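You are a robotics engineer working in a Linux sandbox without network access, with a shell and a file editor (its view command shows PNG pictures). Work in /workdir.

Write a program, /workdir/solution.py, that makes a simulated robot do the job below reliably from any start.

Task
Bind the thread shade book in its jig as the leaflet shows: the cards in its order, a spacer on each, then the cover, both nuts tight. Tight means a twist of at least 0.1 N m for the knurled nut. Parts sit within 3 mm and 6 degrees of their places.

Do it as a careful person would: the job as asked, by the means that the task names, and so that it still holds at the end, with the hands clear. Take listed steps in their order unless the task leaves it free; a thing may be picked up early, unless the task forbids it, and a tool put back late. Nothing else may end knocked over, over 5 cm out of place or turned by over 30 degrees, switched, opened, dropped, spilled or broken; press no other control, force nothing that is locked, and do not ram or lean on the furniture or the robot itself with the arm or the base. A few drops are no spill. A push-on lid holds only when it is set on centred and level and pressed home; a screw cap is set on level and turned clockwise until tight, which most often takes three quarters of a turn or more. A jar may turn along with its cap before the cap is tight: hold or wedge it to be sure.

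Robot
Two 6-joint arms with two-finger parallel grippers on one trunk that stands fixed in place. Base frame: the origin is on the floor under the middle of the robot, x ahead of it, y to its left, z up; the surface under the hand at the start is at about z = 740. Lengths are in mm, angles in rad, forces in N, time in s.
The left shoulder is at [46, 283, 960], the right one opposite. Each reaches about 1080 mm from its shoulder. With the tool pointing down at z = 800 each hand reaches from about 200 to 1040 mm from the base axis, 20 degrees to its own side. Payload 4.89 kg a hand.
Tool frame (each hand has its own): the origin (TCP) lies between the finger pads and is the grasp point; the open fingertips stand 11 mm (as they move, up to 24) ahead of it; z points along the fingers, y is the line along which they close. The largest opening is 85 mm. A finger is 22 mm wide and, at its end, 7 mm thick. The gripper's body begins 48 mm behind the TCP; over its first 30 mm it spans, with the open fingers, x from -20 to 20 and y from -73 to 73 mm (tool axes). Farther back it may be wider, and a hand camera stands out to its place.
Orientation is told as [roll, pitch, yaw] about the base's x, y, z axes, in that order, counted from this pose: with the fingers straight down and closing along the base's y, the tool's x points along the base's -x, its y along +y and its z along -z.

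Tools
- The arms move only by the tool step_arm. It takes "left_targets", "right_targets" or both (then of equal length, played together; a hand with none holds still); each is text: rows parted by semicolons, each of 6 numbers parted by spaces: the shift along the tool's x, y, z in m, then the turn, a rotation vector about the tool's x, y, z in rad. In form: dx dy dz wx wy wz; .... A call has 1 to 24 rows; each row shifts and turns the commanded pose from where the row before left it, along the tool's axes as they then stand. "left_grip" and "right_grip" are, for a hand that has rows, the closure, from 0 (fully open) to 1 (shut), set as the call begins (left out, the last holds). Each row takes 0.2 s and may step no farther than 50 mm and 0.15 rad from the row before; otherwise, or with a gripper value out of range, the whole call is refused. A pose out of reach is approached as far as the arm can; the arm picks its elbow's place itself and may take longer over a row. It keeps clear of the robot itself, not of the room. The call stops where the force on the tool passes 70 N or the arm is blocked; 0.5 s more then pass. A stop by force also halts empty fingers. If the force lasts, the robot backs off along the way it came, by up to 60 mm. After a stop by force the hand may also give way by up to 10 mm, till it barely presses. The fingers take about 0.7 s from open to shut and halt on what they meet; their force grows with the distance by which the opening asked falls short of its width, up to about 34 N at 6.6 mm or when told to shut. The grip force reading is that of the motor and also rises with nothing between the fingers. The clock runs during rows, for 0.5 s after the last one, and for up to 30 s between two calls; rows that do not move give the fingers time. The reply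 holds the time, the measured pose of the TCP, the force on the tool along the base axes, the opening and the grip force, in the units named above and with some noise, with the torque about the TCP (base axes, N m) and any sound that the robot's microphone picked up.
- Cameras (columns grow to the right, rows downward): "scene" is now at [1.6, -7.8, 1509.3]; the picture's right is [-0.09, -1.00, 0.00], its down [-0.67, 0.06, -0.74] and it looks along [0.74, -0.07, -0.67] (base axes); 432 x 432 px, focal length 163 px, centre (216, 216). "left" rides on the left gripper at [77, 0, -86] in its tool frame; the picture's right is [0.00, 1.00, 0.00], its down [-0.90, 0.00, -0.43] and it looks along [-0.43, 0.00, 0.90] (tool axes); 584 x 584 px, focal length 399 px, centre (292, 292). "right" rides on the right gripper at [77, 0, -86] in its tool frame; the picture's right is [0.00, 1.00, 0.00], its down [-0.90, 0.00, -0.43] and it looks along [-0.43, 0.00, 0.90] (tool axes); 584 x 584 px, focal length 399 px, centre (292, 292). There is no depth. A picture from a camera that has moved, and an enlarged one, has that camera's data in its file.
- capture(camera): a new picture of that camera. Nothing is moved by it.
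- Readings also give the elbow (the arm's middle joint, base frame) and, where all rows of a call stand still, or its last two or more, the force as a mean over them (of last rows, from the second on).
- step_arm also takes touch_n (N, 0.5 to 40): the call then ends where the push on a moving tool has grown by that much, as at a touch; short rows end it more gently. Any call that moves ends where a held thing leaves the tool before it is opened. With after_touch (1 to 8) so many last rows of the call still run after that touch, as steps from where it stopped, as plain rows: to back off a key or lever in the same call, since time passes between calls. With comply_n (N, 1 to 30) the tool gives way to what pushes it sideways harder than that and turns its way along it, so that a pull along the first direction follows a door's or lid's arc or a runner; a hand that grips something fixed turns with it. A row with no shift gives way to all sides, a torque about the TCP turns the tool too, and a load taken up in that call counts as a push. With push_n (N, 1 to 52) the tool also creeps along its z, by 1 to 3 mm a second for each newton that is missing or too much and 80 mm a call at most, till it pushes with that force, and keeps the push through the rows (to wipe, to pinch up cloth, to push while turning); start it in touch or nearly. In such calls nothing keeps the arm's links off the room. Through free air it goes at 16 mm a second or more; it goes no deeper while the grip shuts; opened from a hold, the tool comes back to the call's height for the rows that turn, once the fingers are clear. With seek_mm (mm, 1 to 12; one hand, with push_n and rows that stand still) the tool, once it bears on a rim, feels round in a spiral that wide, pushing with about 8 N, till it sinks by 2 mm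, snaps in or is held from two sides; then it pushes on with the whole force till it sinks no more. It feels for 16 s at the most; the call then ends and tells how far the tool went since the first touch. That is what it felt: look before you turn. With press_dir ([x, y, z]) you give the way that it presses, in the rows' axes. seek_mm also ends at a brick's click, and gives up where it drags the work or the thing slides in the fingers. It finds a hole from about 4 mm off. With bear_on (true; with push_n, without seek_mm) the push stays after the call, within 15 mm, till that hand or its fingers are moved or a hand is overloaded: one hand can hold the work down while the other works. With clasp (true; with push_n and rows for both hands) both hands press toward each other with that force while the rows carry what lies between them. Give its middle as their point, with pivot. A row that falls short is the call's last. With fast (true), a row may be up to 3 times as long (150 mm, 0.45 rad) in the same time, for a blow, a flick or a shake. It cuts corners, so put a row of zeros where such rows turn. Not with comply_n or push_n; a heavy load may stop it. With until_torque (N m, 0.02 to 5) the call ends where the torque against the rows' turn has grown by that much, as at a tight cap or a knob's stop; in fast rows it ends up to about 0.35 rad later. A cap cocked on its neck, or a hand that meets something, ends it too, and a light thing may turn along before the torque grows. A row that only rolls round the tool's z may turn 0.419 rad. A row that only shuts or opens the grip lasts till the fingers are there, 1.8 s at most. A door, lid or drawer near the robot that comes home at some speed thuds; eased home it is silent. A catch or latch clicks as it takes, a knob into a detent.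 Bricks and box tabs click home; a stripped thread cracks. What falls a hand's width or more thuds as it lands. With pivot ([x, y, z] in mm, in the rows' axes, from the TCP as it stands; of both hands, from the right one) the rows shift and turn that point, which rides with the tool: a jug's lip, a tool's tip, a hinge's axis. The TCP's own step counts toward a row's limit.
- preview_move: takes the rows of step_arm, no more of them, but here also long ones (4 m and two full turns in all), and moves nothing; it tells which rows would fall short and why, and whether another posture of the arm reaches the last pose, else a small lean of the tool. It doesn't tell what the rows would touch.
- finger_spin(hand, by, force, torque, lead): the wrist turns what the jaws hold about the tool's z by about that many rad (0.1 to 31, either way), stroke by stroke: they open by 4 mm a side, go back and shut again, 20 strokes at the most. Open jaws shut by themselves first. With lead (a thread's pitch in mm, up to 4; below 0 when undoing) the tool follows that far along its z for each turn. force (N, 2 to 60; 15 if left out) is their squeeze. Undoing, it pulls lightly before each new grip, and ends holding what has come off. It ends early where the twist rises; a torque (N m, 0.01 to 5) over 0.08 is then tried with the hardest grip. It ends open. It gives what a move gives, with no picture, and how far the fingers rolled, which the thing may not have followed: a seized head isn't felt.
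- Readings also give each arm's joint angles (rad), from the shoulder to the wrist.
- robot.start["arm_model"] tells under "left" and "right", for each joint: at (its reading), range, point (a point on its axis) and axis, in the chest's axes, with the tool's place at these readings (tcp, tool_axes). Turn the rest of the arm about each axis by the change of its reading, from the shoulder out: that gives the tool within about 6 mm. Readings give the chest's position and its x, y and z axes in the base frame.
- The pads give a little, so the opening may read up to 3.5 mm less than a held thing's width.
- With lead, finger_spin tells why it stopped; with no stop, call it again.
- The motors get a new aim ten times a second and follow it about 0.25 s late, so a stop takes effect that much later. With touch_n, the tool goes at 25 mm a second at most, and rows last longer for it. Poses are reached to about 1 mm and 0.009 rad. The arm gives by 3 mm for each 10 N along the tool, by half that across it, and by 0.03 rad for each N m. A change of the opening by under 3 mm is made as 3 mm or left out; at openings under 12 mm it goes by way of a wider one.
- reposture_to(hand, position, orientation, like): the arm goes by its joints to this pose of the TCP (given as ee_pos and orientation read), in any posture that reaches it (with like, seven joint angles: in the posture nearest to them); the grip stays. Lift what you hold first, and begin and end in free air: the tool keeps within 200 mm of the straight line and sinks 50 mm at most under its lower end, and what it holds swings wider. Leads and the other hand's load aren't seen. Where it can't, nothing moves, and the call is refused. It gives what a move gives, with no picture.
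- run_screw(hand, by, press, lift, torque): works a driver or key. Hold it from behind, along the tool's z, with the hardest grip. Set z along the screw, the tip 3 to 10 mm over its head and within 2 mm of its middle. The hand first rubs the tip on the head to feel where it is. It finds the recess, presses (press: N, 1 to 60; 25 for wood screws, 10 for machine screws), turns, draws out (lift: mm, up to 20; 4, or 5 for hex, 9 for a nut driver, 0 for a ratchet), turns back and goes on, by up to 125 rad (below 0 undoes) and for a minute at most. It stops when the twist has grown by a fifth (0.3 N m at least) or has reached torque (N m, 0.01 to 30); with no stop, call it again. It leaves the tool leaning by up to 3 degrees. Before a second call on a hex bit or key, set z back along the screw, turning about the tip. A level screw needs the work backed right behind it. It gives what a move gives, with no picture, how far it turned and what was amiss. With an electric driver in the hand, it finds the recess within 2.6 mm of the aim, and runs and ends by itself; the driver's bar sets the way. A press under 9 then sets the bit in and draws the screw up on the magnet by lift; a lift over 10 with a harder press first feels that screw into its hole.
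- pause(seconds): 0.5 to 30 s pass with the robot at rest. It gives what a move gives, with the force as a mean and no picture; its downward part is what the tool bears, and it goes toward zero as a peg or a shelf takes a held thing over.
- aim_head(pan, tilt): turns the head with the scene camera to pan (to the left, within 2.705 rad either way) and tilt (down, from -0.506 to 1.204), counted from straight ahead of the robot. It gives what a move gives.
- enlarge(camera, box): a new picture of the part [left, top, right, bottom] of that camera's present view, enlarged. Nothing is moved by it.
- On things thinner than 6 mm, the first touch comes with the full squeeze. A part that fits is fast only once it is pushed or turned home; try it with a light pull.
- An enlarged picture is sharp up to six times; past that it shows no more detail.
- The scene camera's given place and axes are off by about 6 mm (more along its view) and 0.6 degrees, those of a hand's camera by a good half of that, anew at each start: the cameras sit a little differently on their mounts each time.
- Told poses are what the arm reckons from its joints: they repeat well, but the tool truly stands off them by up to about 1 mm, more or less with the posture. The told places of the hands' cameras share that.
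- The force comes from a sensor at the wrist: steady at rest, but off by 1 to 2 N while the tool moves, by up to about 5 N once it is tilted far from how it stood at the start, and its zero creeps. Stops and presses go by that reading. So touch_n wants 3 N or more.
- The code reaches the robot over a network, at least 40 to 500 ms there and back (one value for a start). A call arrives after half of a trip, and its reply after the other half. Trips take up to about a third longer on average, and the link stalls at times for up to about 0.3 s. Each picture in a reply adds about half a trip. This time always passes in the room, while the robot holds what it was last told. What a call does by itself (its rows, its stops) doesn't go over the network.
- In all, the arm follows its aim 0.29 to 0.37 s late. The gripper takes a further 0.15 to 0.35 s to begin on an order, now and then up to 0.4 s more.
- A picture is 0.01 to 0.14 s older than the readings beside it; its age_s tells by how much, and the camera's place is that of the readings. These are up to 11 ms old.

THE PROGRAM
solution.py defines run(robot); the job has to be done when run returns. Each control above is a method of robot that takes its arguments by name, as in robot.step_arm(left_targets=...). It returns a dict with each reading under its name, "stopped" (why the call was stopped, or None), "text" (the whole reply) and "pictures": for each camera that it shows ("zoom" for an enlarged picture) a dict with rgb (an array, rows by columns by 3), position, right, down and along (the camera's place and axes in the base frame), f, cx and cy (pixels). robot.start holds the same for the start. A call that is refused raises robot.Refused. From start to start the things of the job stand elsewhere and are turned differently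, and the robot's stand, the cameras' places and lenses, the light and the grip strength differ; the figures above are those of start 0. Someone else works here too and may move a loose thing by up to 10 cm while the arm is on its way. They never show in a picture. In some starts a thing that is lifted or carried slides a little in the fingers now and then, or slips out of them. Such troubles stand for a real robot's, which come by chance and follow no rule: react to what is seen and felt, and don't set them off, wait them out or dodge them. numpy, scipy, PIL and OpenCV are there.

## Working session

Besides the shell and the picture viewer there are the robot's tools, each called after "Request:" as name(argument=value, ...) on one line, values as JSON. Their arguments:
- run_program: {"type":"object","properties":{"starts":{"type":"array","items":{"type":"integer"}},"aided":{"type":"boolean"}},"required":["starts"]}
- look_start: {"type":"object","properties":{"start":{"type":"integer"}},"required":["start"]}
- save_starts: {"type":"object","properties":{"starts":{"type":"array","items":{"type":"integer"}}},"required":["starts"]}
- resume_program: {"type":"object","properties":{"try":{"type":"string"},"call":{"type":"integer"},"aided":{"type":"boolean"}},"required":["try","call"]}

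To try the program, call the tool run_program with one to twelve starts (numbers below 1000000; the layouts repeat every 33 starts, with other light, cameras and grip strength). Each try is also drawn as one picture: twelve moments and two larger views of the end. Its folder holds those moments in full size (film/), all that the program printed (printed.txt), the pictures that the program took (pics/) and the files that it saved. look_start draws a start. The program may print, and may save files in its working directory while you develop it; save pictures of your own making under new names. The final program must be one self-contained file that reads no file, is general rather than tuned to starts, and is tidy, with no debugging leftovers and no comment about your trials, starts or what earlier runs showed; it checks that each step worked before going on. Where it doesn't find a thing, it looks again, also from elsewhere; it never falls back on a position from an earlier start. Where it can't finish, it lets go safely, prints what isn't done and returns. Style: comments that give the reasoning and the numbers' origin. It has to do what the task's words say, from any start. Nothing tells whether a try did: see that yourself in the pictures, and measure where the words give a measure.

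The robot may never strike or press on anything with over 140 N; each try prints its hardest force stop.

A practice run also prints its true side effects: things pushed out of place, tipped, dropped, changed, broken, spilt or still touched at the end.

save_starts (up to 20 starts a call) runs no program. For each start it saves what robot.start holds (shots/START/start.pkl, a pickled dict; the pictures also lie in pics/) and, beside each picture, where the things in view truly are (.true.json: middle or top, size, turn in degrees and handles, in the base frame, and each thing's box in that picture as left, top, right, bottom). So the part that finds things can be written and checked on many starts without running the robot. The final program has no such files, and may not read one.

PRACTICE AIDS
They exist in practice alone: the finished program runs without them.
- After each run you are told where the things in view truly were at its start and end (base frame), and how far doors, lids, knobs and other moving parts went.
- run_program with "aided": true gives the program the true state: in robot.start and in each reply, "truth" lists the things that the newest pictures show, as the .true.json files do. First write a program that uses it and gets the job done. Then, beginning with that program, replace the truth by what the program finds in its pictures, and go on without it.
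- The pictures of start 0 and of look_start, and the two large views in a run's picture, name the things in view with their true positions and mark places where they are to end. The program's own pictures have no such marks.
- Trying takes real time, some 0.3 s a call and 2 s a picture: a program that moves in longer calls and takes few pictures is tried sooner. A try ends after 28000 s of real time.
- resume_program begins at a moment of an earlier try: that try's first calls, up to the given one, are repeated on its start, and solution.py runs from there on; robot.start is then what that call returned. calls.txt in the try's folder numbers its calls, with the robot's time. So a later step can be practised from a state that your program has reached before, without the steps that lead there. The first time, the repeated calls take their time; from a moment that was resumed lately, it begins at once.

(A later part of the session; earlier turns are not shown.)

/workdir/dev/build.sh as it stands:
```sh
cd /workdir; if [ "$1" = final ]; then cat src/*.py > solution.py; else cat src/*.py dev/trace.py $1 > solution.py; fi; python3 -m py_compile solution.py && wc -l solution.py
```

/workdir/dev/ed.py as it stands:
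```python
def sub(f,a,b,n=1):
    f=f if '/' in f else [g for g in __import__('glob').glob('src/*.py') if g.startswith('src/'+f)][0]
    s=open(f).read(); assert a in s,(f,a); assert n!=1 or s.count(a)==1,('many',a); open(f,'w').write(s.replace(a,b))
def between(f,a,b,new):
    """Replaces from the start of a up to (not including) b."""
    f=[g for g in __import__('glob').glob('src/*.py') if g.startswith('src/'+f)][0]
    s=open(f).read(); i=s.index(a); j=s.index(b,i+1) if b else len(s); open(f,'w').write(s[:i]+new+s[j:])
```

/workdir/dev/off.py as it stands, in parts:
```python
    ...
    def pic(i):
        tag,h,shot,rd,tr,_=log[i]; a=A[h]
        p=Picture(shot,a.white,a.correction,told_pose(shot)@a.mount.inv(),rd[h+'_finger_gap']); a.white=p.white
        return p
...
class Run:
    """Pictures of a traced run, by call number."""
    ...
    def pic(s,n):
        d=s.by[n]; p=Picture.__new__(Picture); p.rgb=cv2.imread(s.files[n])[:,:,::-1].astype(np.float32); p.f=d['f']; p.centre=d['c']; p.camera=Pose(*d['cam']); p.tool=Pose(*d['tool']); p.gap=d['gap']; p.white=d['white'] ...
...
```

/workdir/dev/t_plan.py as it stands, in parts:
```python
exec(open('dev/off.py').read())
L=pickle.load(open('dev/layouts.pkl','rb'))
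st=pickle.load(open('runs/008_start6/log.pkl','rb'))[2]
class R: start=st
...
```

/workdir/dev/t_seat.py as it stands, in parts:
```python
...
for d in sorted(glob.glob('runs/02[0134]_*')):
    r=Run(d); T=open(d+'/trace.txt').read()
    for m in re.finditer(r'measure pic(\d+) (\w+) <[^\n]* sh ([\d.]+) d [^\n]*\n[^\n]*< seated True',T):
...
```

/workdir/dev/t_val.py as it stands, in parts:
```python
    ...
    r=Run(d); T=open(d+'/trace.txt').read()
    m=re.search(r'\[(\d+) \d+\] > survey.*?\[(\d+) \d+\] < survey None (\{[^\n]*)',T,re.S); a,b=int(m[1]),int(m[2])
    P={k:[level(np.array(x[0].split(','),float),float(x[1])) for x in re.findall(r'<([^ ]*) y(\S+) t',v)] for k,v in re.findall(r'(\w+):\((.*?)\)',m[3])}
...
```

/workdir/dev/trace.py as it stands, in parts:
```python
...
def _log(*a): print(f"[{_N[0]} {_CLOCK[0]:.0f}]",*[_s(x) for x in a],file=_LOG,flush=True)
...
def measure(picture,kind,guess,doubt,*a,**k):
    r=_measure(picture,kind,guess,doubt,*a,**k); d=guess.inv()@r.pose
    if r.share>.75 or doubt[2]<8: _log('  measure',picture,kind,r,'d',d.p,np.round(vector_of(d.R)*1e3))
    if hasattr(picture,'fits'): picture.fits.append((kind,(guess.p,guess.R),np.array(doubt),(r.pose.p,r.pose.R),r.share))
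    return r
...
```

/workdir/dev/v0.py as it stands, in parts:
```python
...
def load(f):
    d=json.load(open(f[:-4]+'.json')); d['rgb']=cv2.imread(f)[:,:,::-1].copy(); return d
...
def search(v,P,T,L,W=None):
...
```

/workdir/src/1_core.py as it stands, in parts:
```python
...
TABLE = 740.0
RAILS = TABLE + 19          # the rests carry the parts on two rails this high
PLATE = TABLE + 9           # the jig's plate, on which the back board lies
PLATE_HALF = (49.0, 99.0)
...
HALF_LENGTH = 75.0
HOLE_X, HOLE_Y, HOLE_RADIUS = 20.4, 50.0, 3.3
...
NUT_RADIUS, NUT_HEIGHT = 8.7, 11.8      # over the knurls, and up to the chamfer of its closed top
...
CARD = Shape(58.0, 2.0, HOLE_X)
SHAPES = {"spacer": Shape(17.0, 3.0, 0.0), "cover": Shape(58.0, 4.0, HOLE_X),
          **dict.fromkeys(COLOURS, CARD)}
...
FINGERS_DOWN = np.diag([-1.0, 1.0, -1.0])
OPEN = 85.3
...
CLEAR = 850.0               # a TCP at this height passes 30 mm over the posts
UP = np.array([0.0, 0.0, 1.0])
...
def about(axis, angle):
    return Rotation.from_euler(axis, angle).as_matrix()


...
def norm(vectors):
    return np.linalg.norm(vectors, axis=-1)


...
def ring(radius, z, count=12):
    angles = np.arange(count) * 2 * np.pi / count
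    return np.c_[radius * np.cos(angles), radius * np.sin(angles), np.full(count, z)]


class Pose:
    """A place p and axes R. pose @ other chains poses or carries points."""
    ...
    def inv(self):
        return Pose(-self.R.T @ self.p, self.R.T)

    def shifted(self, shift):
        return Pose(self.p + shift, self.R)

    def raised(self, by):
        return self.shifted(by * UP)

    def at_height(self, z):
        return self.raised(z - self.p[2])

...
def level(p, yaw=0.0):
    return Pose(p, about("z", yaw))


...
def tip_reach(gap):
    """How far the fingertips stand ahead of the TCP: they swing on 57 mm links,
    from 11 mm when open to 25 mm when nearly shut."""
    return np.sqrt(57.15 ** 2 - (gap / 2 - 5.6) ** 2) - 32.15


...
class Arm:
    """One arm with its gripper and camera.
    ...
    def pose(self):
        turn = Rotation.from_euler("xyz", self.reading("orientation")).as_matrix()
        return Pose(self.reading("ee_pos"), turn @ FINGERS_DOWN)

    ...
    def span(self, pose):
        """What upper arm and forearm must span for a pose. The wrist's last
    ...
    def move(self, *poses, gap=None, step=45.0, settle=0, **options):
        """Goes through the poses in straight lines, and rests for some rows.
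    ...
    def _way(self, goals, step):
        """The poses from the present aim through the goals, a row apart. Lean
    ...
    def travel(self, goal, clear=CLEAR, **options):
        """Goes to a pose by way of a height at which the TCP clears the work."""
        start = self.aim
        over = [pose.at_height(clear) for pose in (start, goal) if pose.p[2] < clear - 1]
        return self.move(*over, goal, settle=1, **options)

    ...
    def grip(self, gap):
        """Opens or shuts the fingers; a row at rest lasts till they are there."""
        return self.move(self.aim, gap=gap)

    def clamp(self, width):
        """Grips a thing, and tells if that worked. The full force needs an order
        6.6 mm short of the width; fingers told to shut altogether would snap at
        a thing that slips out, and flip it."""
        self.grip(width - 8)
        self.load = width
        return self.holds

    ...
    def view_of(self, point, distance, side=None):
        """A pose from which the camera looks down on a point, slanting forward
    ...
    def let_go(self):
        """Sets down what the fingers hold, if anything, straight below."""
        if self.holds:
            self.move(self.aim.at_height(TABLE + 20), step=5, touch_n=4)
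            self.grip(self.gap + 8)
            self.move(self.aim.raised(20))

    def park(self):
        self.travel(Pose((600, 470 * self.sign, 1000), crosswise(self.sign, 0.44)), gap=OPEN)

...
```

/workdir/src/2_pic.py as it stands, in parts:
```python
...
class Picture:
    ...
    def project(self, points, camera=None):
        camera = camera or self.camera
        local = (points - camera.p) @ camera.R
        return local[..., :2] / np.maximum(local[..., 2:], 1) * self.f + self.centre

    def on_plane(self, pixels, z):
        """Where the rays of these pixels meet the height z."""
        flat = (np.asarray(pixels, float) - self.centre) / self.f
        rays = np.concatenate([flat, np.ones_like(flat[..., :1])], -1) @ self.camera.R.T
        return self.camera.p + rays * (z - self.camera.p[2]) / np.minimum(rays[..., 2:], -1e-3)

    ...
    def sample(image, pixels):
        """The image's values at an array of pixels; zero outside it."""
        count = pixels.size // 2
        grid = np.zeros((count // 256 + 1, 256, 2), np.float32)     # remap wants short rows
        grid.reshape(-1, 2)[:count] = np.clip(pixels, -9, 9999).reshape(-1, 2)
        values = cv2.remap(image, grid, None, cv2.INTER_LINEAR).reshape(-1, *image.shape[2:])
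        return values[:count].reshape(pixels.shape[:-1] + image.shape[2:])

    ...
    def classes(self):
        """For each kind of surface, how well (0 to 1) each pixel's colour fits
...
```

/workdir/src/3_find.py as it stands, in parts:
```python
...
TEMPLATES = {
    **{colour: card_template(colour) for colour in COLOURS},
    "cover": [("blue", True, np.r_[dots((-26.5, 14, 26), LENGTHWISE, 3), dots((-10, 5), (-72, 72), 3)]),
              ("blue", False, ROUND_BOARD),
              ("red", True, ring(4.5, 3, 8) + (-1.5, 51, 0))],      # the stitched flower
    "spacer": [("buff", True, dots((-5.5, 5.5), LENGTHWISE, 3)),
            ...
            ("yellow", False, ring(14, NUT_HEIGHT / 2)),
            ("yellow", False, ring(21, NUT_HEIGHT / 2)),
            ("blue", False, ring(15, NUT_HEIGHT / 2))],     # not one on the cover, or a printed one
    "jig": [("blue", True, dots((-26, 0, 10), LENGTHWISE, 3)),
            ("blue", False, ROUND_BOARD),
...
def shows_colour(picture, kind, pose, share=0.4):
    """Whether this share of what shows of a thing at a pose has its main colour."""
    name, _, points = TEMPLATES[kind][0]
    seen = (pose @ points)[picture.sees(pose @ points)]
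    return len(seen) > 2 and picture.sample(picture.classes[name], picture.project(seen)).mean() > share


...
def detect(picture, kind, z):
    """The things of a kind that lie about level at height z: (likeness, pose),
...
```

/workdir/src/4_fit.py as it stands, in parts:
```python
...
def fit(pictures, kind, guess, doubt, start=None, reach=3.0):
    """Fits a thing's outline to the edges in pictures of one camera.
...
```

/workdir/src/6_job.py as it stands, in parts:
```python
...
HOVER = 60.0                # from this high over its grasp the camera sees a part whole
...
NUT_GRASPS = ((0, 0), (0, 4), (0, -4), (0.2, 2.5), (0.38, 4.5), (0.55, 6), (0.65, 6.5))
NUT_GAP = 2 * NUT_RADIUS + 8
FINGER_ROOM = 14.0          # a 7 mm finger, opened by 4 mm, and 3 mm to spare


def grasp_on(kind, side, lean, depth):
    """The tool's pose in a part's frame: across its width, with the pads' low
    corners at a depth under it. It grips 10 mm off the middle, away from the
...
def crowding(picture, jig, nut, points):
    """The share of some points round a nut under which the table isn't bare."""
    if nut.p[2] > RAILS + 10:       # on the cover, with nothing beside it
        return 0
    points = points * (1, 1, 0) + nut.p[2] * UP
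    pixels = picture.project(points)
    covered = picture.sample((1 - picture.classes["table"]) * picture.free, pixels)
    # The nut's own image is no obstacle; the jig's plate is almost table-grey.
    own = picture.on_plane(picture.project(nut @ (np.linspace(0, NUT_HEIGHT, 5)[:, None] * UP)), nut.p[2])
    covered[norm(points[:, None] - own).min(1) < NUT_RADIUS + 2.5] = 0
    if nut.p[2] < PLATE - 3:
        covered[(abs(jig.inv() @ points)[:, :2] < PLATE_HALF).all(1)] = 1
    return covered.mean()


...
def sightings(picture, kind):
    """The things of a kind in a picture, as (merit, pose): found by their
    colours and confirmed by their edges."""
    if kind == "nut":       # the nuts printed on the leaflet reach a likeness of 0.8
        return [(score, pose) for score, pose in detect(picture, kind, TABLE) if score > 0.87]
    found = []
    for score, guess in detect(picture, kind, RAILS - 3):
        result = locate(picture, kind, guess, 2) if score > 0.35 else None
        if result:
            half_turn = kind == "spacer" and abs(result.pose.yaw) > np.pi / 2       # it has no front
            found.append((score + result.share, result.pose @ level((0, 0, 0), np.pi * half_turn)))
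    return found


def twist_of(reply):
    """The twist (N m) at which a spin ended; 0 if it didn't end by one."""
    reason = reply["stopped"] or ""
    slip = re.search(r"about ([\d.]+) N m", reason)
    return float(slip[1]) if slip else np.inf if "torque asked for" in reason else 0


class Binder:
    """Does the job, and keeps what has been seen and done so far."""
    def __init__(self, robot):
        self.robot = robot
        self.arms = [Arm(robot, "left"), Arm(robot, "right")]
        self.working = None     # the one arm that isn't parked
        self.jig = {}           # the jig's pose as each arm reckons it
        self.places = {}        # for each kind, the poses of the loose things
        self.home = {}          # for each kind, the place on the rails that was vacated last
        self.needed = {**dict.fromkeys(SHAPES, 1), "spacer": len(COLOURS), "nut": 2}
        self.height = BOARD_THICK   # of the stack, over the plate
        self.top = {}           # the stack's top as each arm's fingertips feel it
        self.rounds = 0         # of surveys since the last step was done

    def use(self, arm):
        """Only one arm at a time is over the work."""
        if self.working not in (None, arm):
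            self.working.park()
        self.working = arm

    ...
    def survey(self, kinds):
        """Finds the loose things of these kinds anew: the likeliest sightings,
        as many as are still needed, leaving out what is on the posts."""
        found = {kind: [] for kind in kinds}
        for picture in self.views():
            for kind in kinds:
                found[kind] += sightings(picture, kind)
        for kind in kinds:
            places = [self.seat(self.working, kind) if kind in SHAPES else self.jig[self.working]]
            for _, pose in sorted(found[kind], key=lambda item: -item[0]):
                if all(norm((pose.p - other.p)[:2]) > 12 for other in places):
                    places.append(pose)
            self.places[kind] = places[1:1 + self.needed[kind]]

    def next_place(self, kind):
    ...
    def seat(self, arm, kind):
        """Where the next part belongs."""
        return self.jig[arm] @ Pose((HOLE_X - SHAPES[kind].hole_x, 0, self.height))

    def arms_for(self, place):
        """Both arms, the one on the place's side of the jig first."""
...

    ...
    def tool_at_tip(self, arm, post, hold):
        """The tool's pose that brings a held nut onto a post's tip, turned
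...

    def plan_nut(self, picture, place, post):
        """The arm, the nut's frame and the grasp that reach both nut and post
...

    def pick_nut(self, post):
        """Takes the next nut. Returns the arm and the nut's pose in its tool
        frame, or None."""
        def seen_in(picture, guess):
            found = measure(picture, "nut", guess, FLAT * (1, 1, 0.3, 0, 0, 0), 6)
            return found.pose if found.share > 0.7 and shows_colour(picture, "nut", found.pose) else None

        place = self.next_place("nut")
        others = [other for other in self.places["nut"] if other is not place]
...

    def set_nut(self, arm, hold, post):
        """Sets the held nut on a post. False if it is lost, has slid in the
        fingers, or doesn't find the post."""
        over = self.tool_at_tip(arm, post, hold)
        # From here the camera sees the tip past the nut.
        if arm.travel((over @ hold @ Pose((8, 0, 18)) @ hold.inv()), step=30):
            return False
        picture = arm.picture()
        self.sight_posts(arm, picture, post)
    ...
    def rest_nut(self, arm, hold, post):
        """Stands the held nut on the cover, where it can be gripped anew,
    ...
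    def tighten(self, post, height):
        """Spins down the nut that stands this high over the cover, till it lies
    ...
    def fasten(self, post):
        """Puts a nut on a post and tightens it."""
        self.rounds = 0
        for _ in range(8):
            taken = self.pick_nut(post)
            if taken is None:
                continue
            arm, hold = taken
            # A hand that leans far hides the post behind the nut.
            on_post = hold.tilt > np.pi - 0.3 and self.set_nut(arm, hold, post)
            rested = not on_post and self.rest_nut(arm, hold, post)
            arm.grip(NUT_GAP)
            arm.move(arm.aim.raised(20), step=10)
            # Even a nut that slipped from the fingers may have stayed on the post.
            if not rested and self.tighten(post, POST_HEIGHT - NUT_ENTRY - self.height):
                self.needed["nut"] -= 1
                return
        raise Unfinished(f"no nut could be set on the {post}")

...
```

View /tmp/m.png

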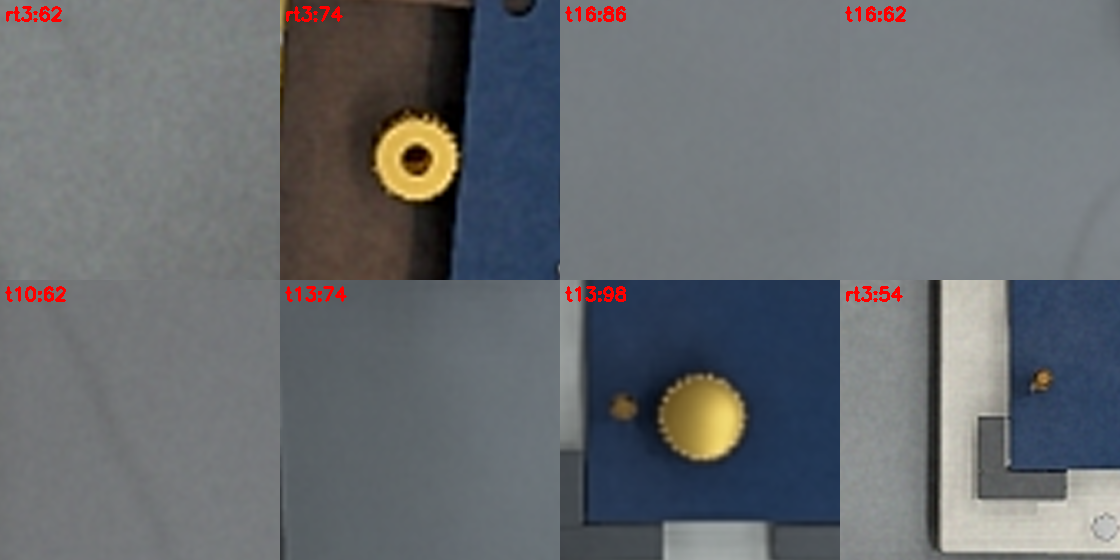

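```bash
cd /workdir && cat > dev/t_nut.py <<'E'
exec(open('dev/off.py').read())
import re
st=pickle.load(open('runs/008_start6/log.pkl','rb'))[2]
class R: start=st
A=[Arm(R,h) for h in('left','right')]
def tool(frame,lean,h):
    axes=about('y',lean)@FINGERS_DOWN; return frame@Pose(h*UP-axes@(-6,0,tip_reach(17.4)-3.5),axes)
for J in [(811,-20),(811,80),(811,180),(861,30),(861,130),(861,-20),(861,180)]:
    out=[]
    for a,b in ((.95,-.62),(1.1,-.47)):
        best=min((max(arm.span(tool(level((*J,782),y),l,h)) for l,h in((a,7),(a,45),(a/2,16),(0,16),(b,14),(b,45))),arm.side,round(y,2)) for arm in A for y in np.arange(-3.1,3.1,.2)); out.append((round(best[0]),*best[1:]))
    print(J,out)
# height from two views, bore darkness, printed nuts
Z=[];D=[];S=[]
TEMPLATES['nut']=TEMPLATES['nut'][:3]
for d in sorted(glob.glob('runs/02[14]_*')):
    r=Run(d); T=open(d+'/trace.txt').read()
    for m in re.finditer(r'> pick_nut.*?< pick_nut',T,re.S):
        q=re.findall(r'measure pic(\d+) nut <(\S+) ',m[0])
        if len(q)!=2: continue
        P=[r.pic(int(n)) for n,_ in q]; g=level(np.array(q[1][1].split(','),float))
        f1=measure(P[0],'nut',g.raised(0),np.array([3,3,12,0,0,0]),6); f2=measure(P[1],'nut',f1.pose,np.array([3,3,8,0,0,0]),6); f=fit(P,'nut',f2.pose,np.array([3,3,8,0,0,0]),reach=4)
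        Z.append((f1.pose.p[2]-g.p[2],f2.pose.p[2]-g.p[2],f.pose.p[2]-g.p[2],f.share))
        v=[P[0].sample(P[0].rgb.sum(2),P[0].project(g@ring(k,13))).mean() for k in (1.2,5.5)]; D.append(v[0]/v[1])
    m=re.search(r'\[(\d+) \d+\] > survey.*?\[(\d+) \d+\] < survey',T,re.S)
    for n in r.by:
        if int(m[1])<n<=int(m[2]) and d>'runs/024':
            p=r.pic(n)
            for s,g in detect(p,'nut',TABLE):
                if s>.75: S.append((g.p[0]>1060,s,measure(p,'nut',g,np.array([3,3,12,0,0,0]),2).share))
print(len(Z),np.percentile(Z,[0,5,50,95,100],axis=0).T); print('bore',np.percentile(D,[0,5,50,95,100]))
for k in (0,1):
    a=[x[1:] for x in S if x[0]==k]; print(k,len(a),a and np.percentile(a,[0,5,25,50,95,100],axis=0).T)
r=Run('029_start3'); p=r.pic(74); g=measure(p,'nut',level((800,320,747.5)),np.array([3,3,12,0,0,0]),6); print(g.pose.p,g.share,[p.sample(p.rgb.sum(2),p.project(g.pose@ring(k,13))).mean() for k in (1.2,5.5)],[(s,q.p) for s,q in detect(p,'nut',TABLE)])
E
timeout 500 python3 dev/t_nut.py
```

```text
(811, -20) [(771, 'right', np.float64(2.1)), (765, 'right', np.float64(2.1))]
(811, 80) [(757, 'left', np.float64(-2.1)), (747, 'left', np.float64(-2.1))]
(811, 180) [(707, 'left', np.float64(-1.9)), (709, 'left', np.float64(-1.9))]
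(861, 30) [(817, 'left', np.float64(-2.1)), (809, 'left', np.float64(-2.1))]
(861, 130) [(773, 'left', np.float64(1.3)), (774, 'left', np.float64(1.3))]
(861, -20) [(820, 'right', np.float64(2.1)), (812, 'right', np.float64(2.1))]
(861, 180) [(757, 'left', np.float64(-1.9)), (750, 'left', np.float64(-1.9))]
53 [[-3.38 -1.98  2.4   4.31  4.84]
 [-3.63 -2.48  0.44  4.81  6.63]
 [-3.89 -2.47 -0.58  0.41  1.04]
 [ 0.86  0.91  0.98  1.    1.  ]]
bore [0.9  0.93 1.03 1.1  1.12]
0 66 [[0.77 0.94 1.   1.   1.   1.  ]
 [0.71 0.88 0.94 1.   1.   1.  ]]
1 32 [[0.77 0.83 0.86 0.97 1.   1.  ]
 [0.71 0.76 0.82 0.85 1.   1.  ]]
[800.13 326.35 731.66] 1.0 [np.float32(104.49878), np.float32(489.53726)] [(np.float32(1.0), array([908.98, 251.82, 740.  ])), (np.float32(1.0), array([800.19, 325.53, 740.  ])), (np.float32(0.51651305), array([833.36, 267.27, 740.  ])), (np.float32(0.50562793), array([853.59, 265.3 , 740.  ])), (np.float32(0.38483375), array([865.38, 406.79, 740.  ])), (np.float32(0.33333334), array([844.67, 407.48, 740.  ]))]
```

```bash
cd /workdir && python3 - <<'E'
exec(open('dev/ed.py').read())
sub('3','''            ("yellow", False, ring(21, NUT_HEIGHT / 2)),
            ("blue", False, ring(15, NUT_HEIGHT / 2))],     # not one on the cover, or a printed one
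''','''            ("yellow", False, ring(21, NUT_HEIGHT / 2))],
''')
sub('6','''    """The things of a kind in a picture, as (merit, pose): found by their
    colours and confirmed by their edges."""
    if kind == "nut":       # the nuts printed on the leaflet reach a likeness of 0.8
        return [(score, pose) for score, pose in detect(picture, kind, TABLE) if score > 0.87]
''','''    """The parts of a kind in a picture, as (merit, pose): found by their
    colours and confirmed by their edges."""
''')
sub('6','''def twist_of(reply):''','''def from_post(jig, points):
    """How far points lie from the nearer post's axis."""
    x, y, _ = (jig.inv() @ points).T
    return np.hypot(x - HOLE_X, abs(y) - HOLE_Y)


def stood_on(picture, nut, z):
    """The pose of a nut that shows at the same spot but stands at height z."""
    middle = NUT_HEIGHT / 2 * UP
    return level(picture.on_plane(picture.project(nut.p + middle), z + middle[2]), nut.yaw).at_height(z)


def nut_sightings(picture, jig, stack):
    """The loose nuts in a picture, as (merit, pose): on the stack, which is
    this high, on the jig's plate, or else taken to be on the table."""
    found = []
    for score, guess in detect(picture, "nut", TABLE):
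        for z, half in ((jig.p[2] + stack, (CARD.width / 2, HALF_LENGTH)), (PLATE, PLATE_HALF), (TABLE, np.inf)):
            nut = stood_on(picture, guess, z)
            if (abs(jig.inv() @ nut.p)[:2] < half).all():
                break
        if z == TABLE:      # the leaflet shows nuts too, but on a blue cover
            score *= 1 - picture.sample(picture.classes["blue"], picture.project(nut @ ring(15, 6))).mean()
        if score > 0.87 and from_post(jig, nut.p) > NUT_RADIUS:
            found.append((score, nut))
    return found


def locate_nut(picture, guess):
    """A loose nut's pose near a guess, or None. A dropped one may stand higher
    than was thought, and so look larger."""
    for doubt in (0.2, 6):
        found = measure(picture, "nut", guess, (3, 3, doubt, 0, 0, 0), 6)
        if found.share > 0.7 and shows_colour(picture, "nut", found.pose):
            return stood_on(picture, found.pose, guess.p[2])
    return None


def upside_down(picture, nut):
    """A nut's top is closed; its bore is a fifth as bright as the face round it."""
    middle, face = (picture.sample(picture.rgb, picture.project(nut @ ring(radius, NUT_HEIGHT + 1))).mean()
                    for radius in (1.2, 5.5))
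    return middle < 0.6 * face


def twist_of(reply):''')
sub('6','''    if nut.p[2] > RAILS + 10:       # on the cover, with nothing beside it
        return 0
''','''    if nut.p[2] > RAILS + 10:       # on the cover, only the posts and the other nut are beside it
        return (from_post(jig, points) < NUT_RADIUS + 3).mean()
''')
sub('6','''                found[kind] += sightings(picture, kind)
''','''                found[kind] += (sightings(picture, kind) if kind in SHAPES
                                else nut_sightings(picture, self.jig[self.working], self.height))
''')
sub('6','''            places = [self.seat(self.working, kind) if kind in SHAPES else self.jig[self.working]]
            for _, pose in sorted(found[kind], key=lambda item: -item[0]):
                if all(norm((pose.p - other.p)[:2]) > 12 for other in places):
                    places.append(pose)
            self.places[kind] = places[1:1 + self.needed[kind]]
''','''            places, stacked = [], [self.seat(self.working, kind)] if kind in SHAPES else []
            for _, pose in sorted(found[kind], key=lambda item: -item[0]):
                if all(norm((pose.p - other.p)[:2]) > 12 for other in places + stacked):
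                    places.append(pose)
            self.places[kind] = places[:self.needed[kind]]
''')
between('6','    def pick_nut(self, post):','    def set_nut(','''    def turn_over(self, nut):
        """Turns over a nut that lies upside down on the cover, by two quarter
        turns: gripped leaning far one way, it is let go leaning the other."""
        def tool(frame, lean, height):
            axes = about("y", lean) @ FINGERS_DOWN
            return frame @ Pose(height * UP - axes @ NUT_IN_CORNER, axes)

        def swing(frame):
            return [tool(frame, lean, 16) for lean in np.linspace(*TURNING_LEANS, 7)]

        frames = [level(nut.p, yaw) for yaw in np.radians(np.arange(0, 360, 10))]
        arm, frame = min(product(self.arms, frames), key=lambda pair: max(map(pair[0].span, swing(pair[1]))))
        self.use(arm)
        arm.travel(tool(frame, TURNING_LEANS[0], 35), gap=NUT_GAP)
        for height in (NUT_HEIGHT / 2 + 1, NUT_RADIUS):
            arm.move(tool(frame, TURNING_LEANS[0], height), step=5, touch_n=5)
            if not arm.clamp(2 * NUT_RADIUS):
                break
            arm.move(*swing(frame))
            arm.move(arm.aim.raised(-6), step=2, touch_n=4)
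            arm.grip(NUT_GAP)
            arm.move(*swing(frame)[::-1])
        arm.move(arm.aim.raised(30))

    def pick_nut(self, post):
        """Takes the next nut. Returns the arm, the nut's pose in its tool frame
        and whether it can go straight to the post; or None."""
        place = self.next_place("nut")
        others = [other for other in self.places["nut"] if other is not place]
        self.places["nut"] = []     # whatever goes wrong below, they are looked for anew
        arm = self.arms_for(place)[0]
        self.use(arm)
        arm.travel(arm.view_of(place.p, 220), gap=OPEN)
        picture = arm.picture()
        nut = locate_nut(picture, place)
        if nut is None:
            return None
        inverted = upside_down(picture, nut)
        if inverted and norm(nut.p - self.jig[arm] @ (0, 0, self.height)) < 10:
            self.turn_over(nut)
            self.places["nut"] = [nut, *others]
            return None
        arm, nut, grasp = self.plan_nut(picture, nut, post)
        self.use(arm)
        # Measured again with the hand turned as it grips, the camera's error drops out.
        arm.travel((nut @ grasp).raised(HOVER), gap=NUT_GAP)
        nut = locate_nut(arm.picture(), nut)
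        if nut is None:
            return None
        arm.move((nut @ grasp).raised(30))
        early = arm.move(nut @ grasp, step=5, touch_n=5)
        if early:       # the fingers have met what it stands on
            arm.move(arm.aim.raised(2.5))
            nut = nut.raised(arm.pose.p[2] - (nut @ grasp).p[2])
        if not arm.clamp(2 * NUT_RADIUS):
            arm.grip(NUT_GAP)
            arm.move(arm.aim.raised(HOVER))
            return None
        self.places["nut"] = others
        hold = arm.pose.inv() @ nut
        # A hand that leans far hides the post behind the nut.
        return arm, hold.shifted((0, -hold.p[1], 0)), hold.tilt > np.pi - 0.3 and not (early or inverted)

''')
sub('6','''            arm, hold = taken
            # A hand that leans far hides the post behind the nut.
            on_post = hold.tilt > np.pi - 0.3 and self.set_nut(arm, hold, post)
            rested = not on_post and self.rest_nut(arm, hold, post)
''','''            arm, hold, ready = taken
            rested = not (ready and self.set_nut(arm, hold, post)) and self.rest_nut(arm, hold, post)
''')
sub('6','''        self.rounds = 0
        for _ in range(8):
            taken = self.pick_nut''','''        self.rounds = 0
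        for _ in range(12):
            taken = self.pick_nut''')
sub('6','''NUT_GAP = 2 * NUT_RADIUS + 8
''','''NUT_GAP = 2 * NUT_RADIUS + 8
# To turn a nut over: two leans a quarter turn apart, the smaller with the camera
# on the low side, and the nut's middle in the tool frame, in the pads' corner.
TURNING_LEANS = (1.1, -0.47)
NUT_IN_CORNER = (-6.5, 0, tip_reach(2 * NUT_RADIUS) - 3.5)
''')
E
cat > dev/x_ndrop.py <<'E'


# drops nuts during the carry
_RNG=[None]; _LEFT={'left post':2,'right post':2}
_set0=Binder.set_nut
def _set(self,arm,hold,post):
    if _RNG[0] is None: _RNG[0]=np.random.default_rng(int(arm.robot.start['left_ee_pos'][0]*10))
    if _LEFT[post]>0:
        _LEFT[post]-=1
        a=arm.aim; g=self.tool_at_tip(arm,post,hold).at_height(CLEAR); u=_RNG[0].uniform(0.1,1)
        way=arm._way([a.at_height(CLEAR),g],30); i=int(np.clip(u*len(way),2,len(way)-1))
        arm.move(*way[1:i]); arm.move(*way[i:i+4],gap=21); _log('  INJECT',way[i].p); arm.clamp(17.4); return False
    return _set0(self,arm,hold,post)
Binder.set_nut=_set
_ud=upside_down
def upside_down(p,n):
    r=_ud(p,n); _log('  upside_down',r); return r
E
cat > /tmp/body.py <<'E'
b.places={k:[] for k in [*SHAPES,'nut']}
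try:
    for post in ('left post','right post'): b.fasten(post)
    print('done',b.tighten('left post',0))
except Unfinished as e: print('Not done',e)
for a in b.arms: a.let_go(); a.park()
E
for s in 135 142 148 137 138 144; do echo $s $(grep -m1 "> fasten" runs/024_start$s/trace.txt); done; python3 dev/resume.py 024_start135 $(grep -m1 "> fasten" runs/024_start135/trace.txt | tr -d '[' | cut -d' ' -f1) /tmp/body.py && cat dev/x_ndrop.py dev/x.py > dev/x2.py && sh dev/build.sh dev/x2.py
```

```text
135 [319 602] > fasten left post
142 [287 531] > fasten left post
148 [326 518] > fasten left post
137 [289 547] > fasten left post
138 [297 471] > fasten left post
144 [298 512] > fasten left post
1664 solution.py
```

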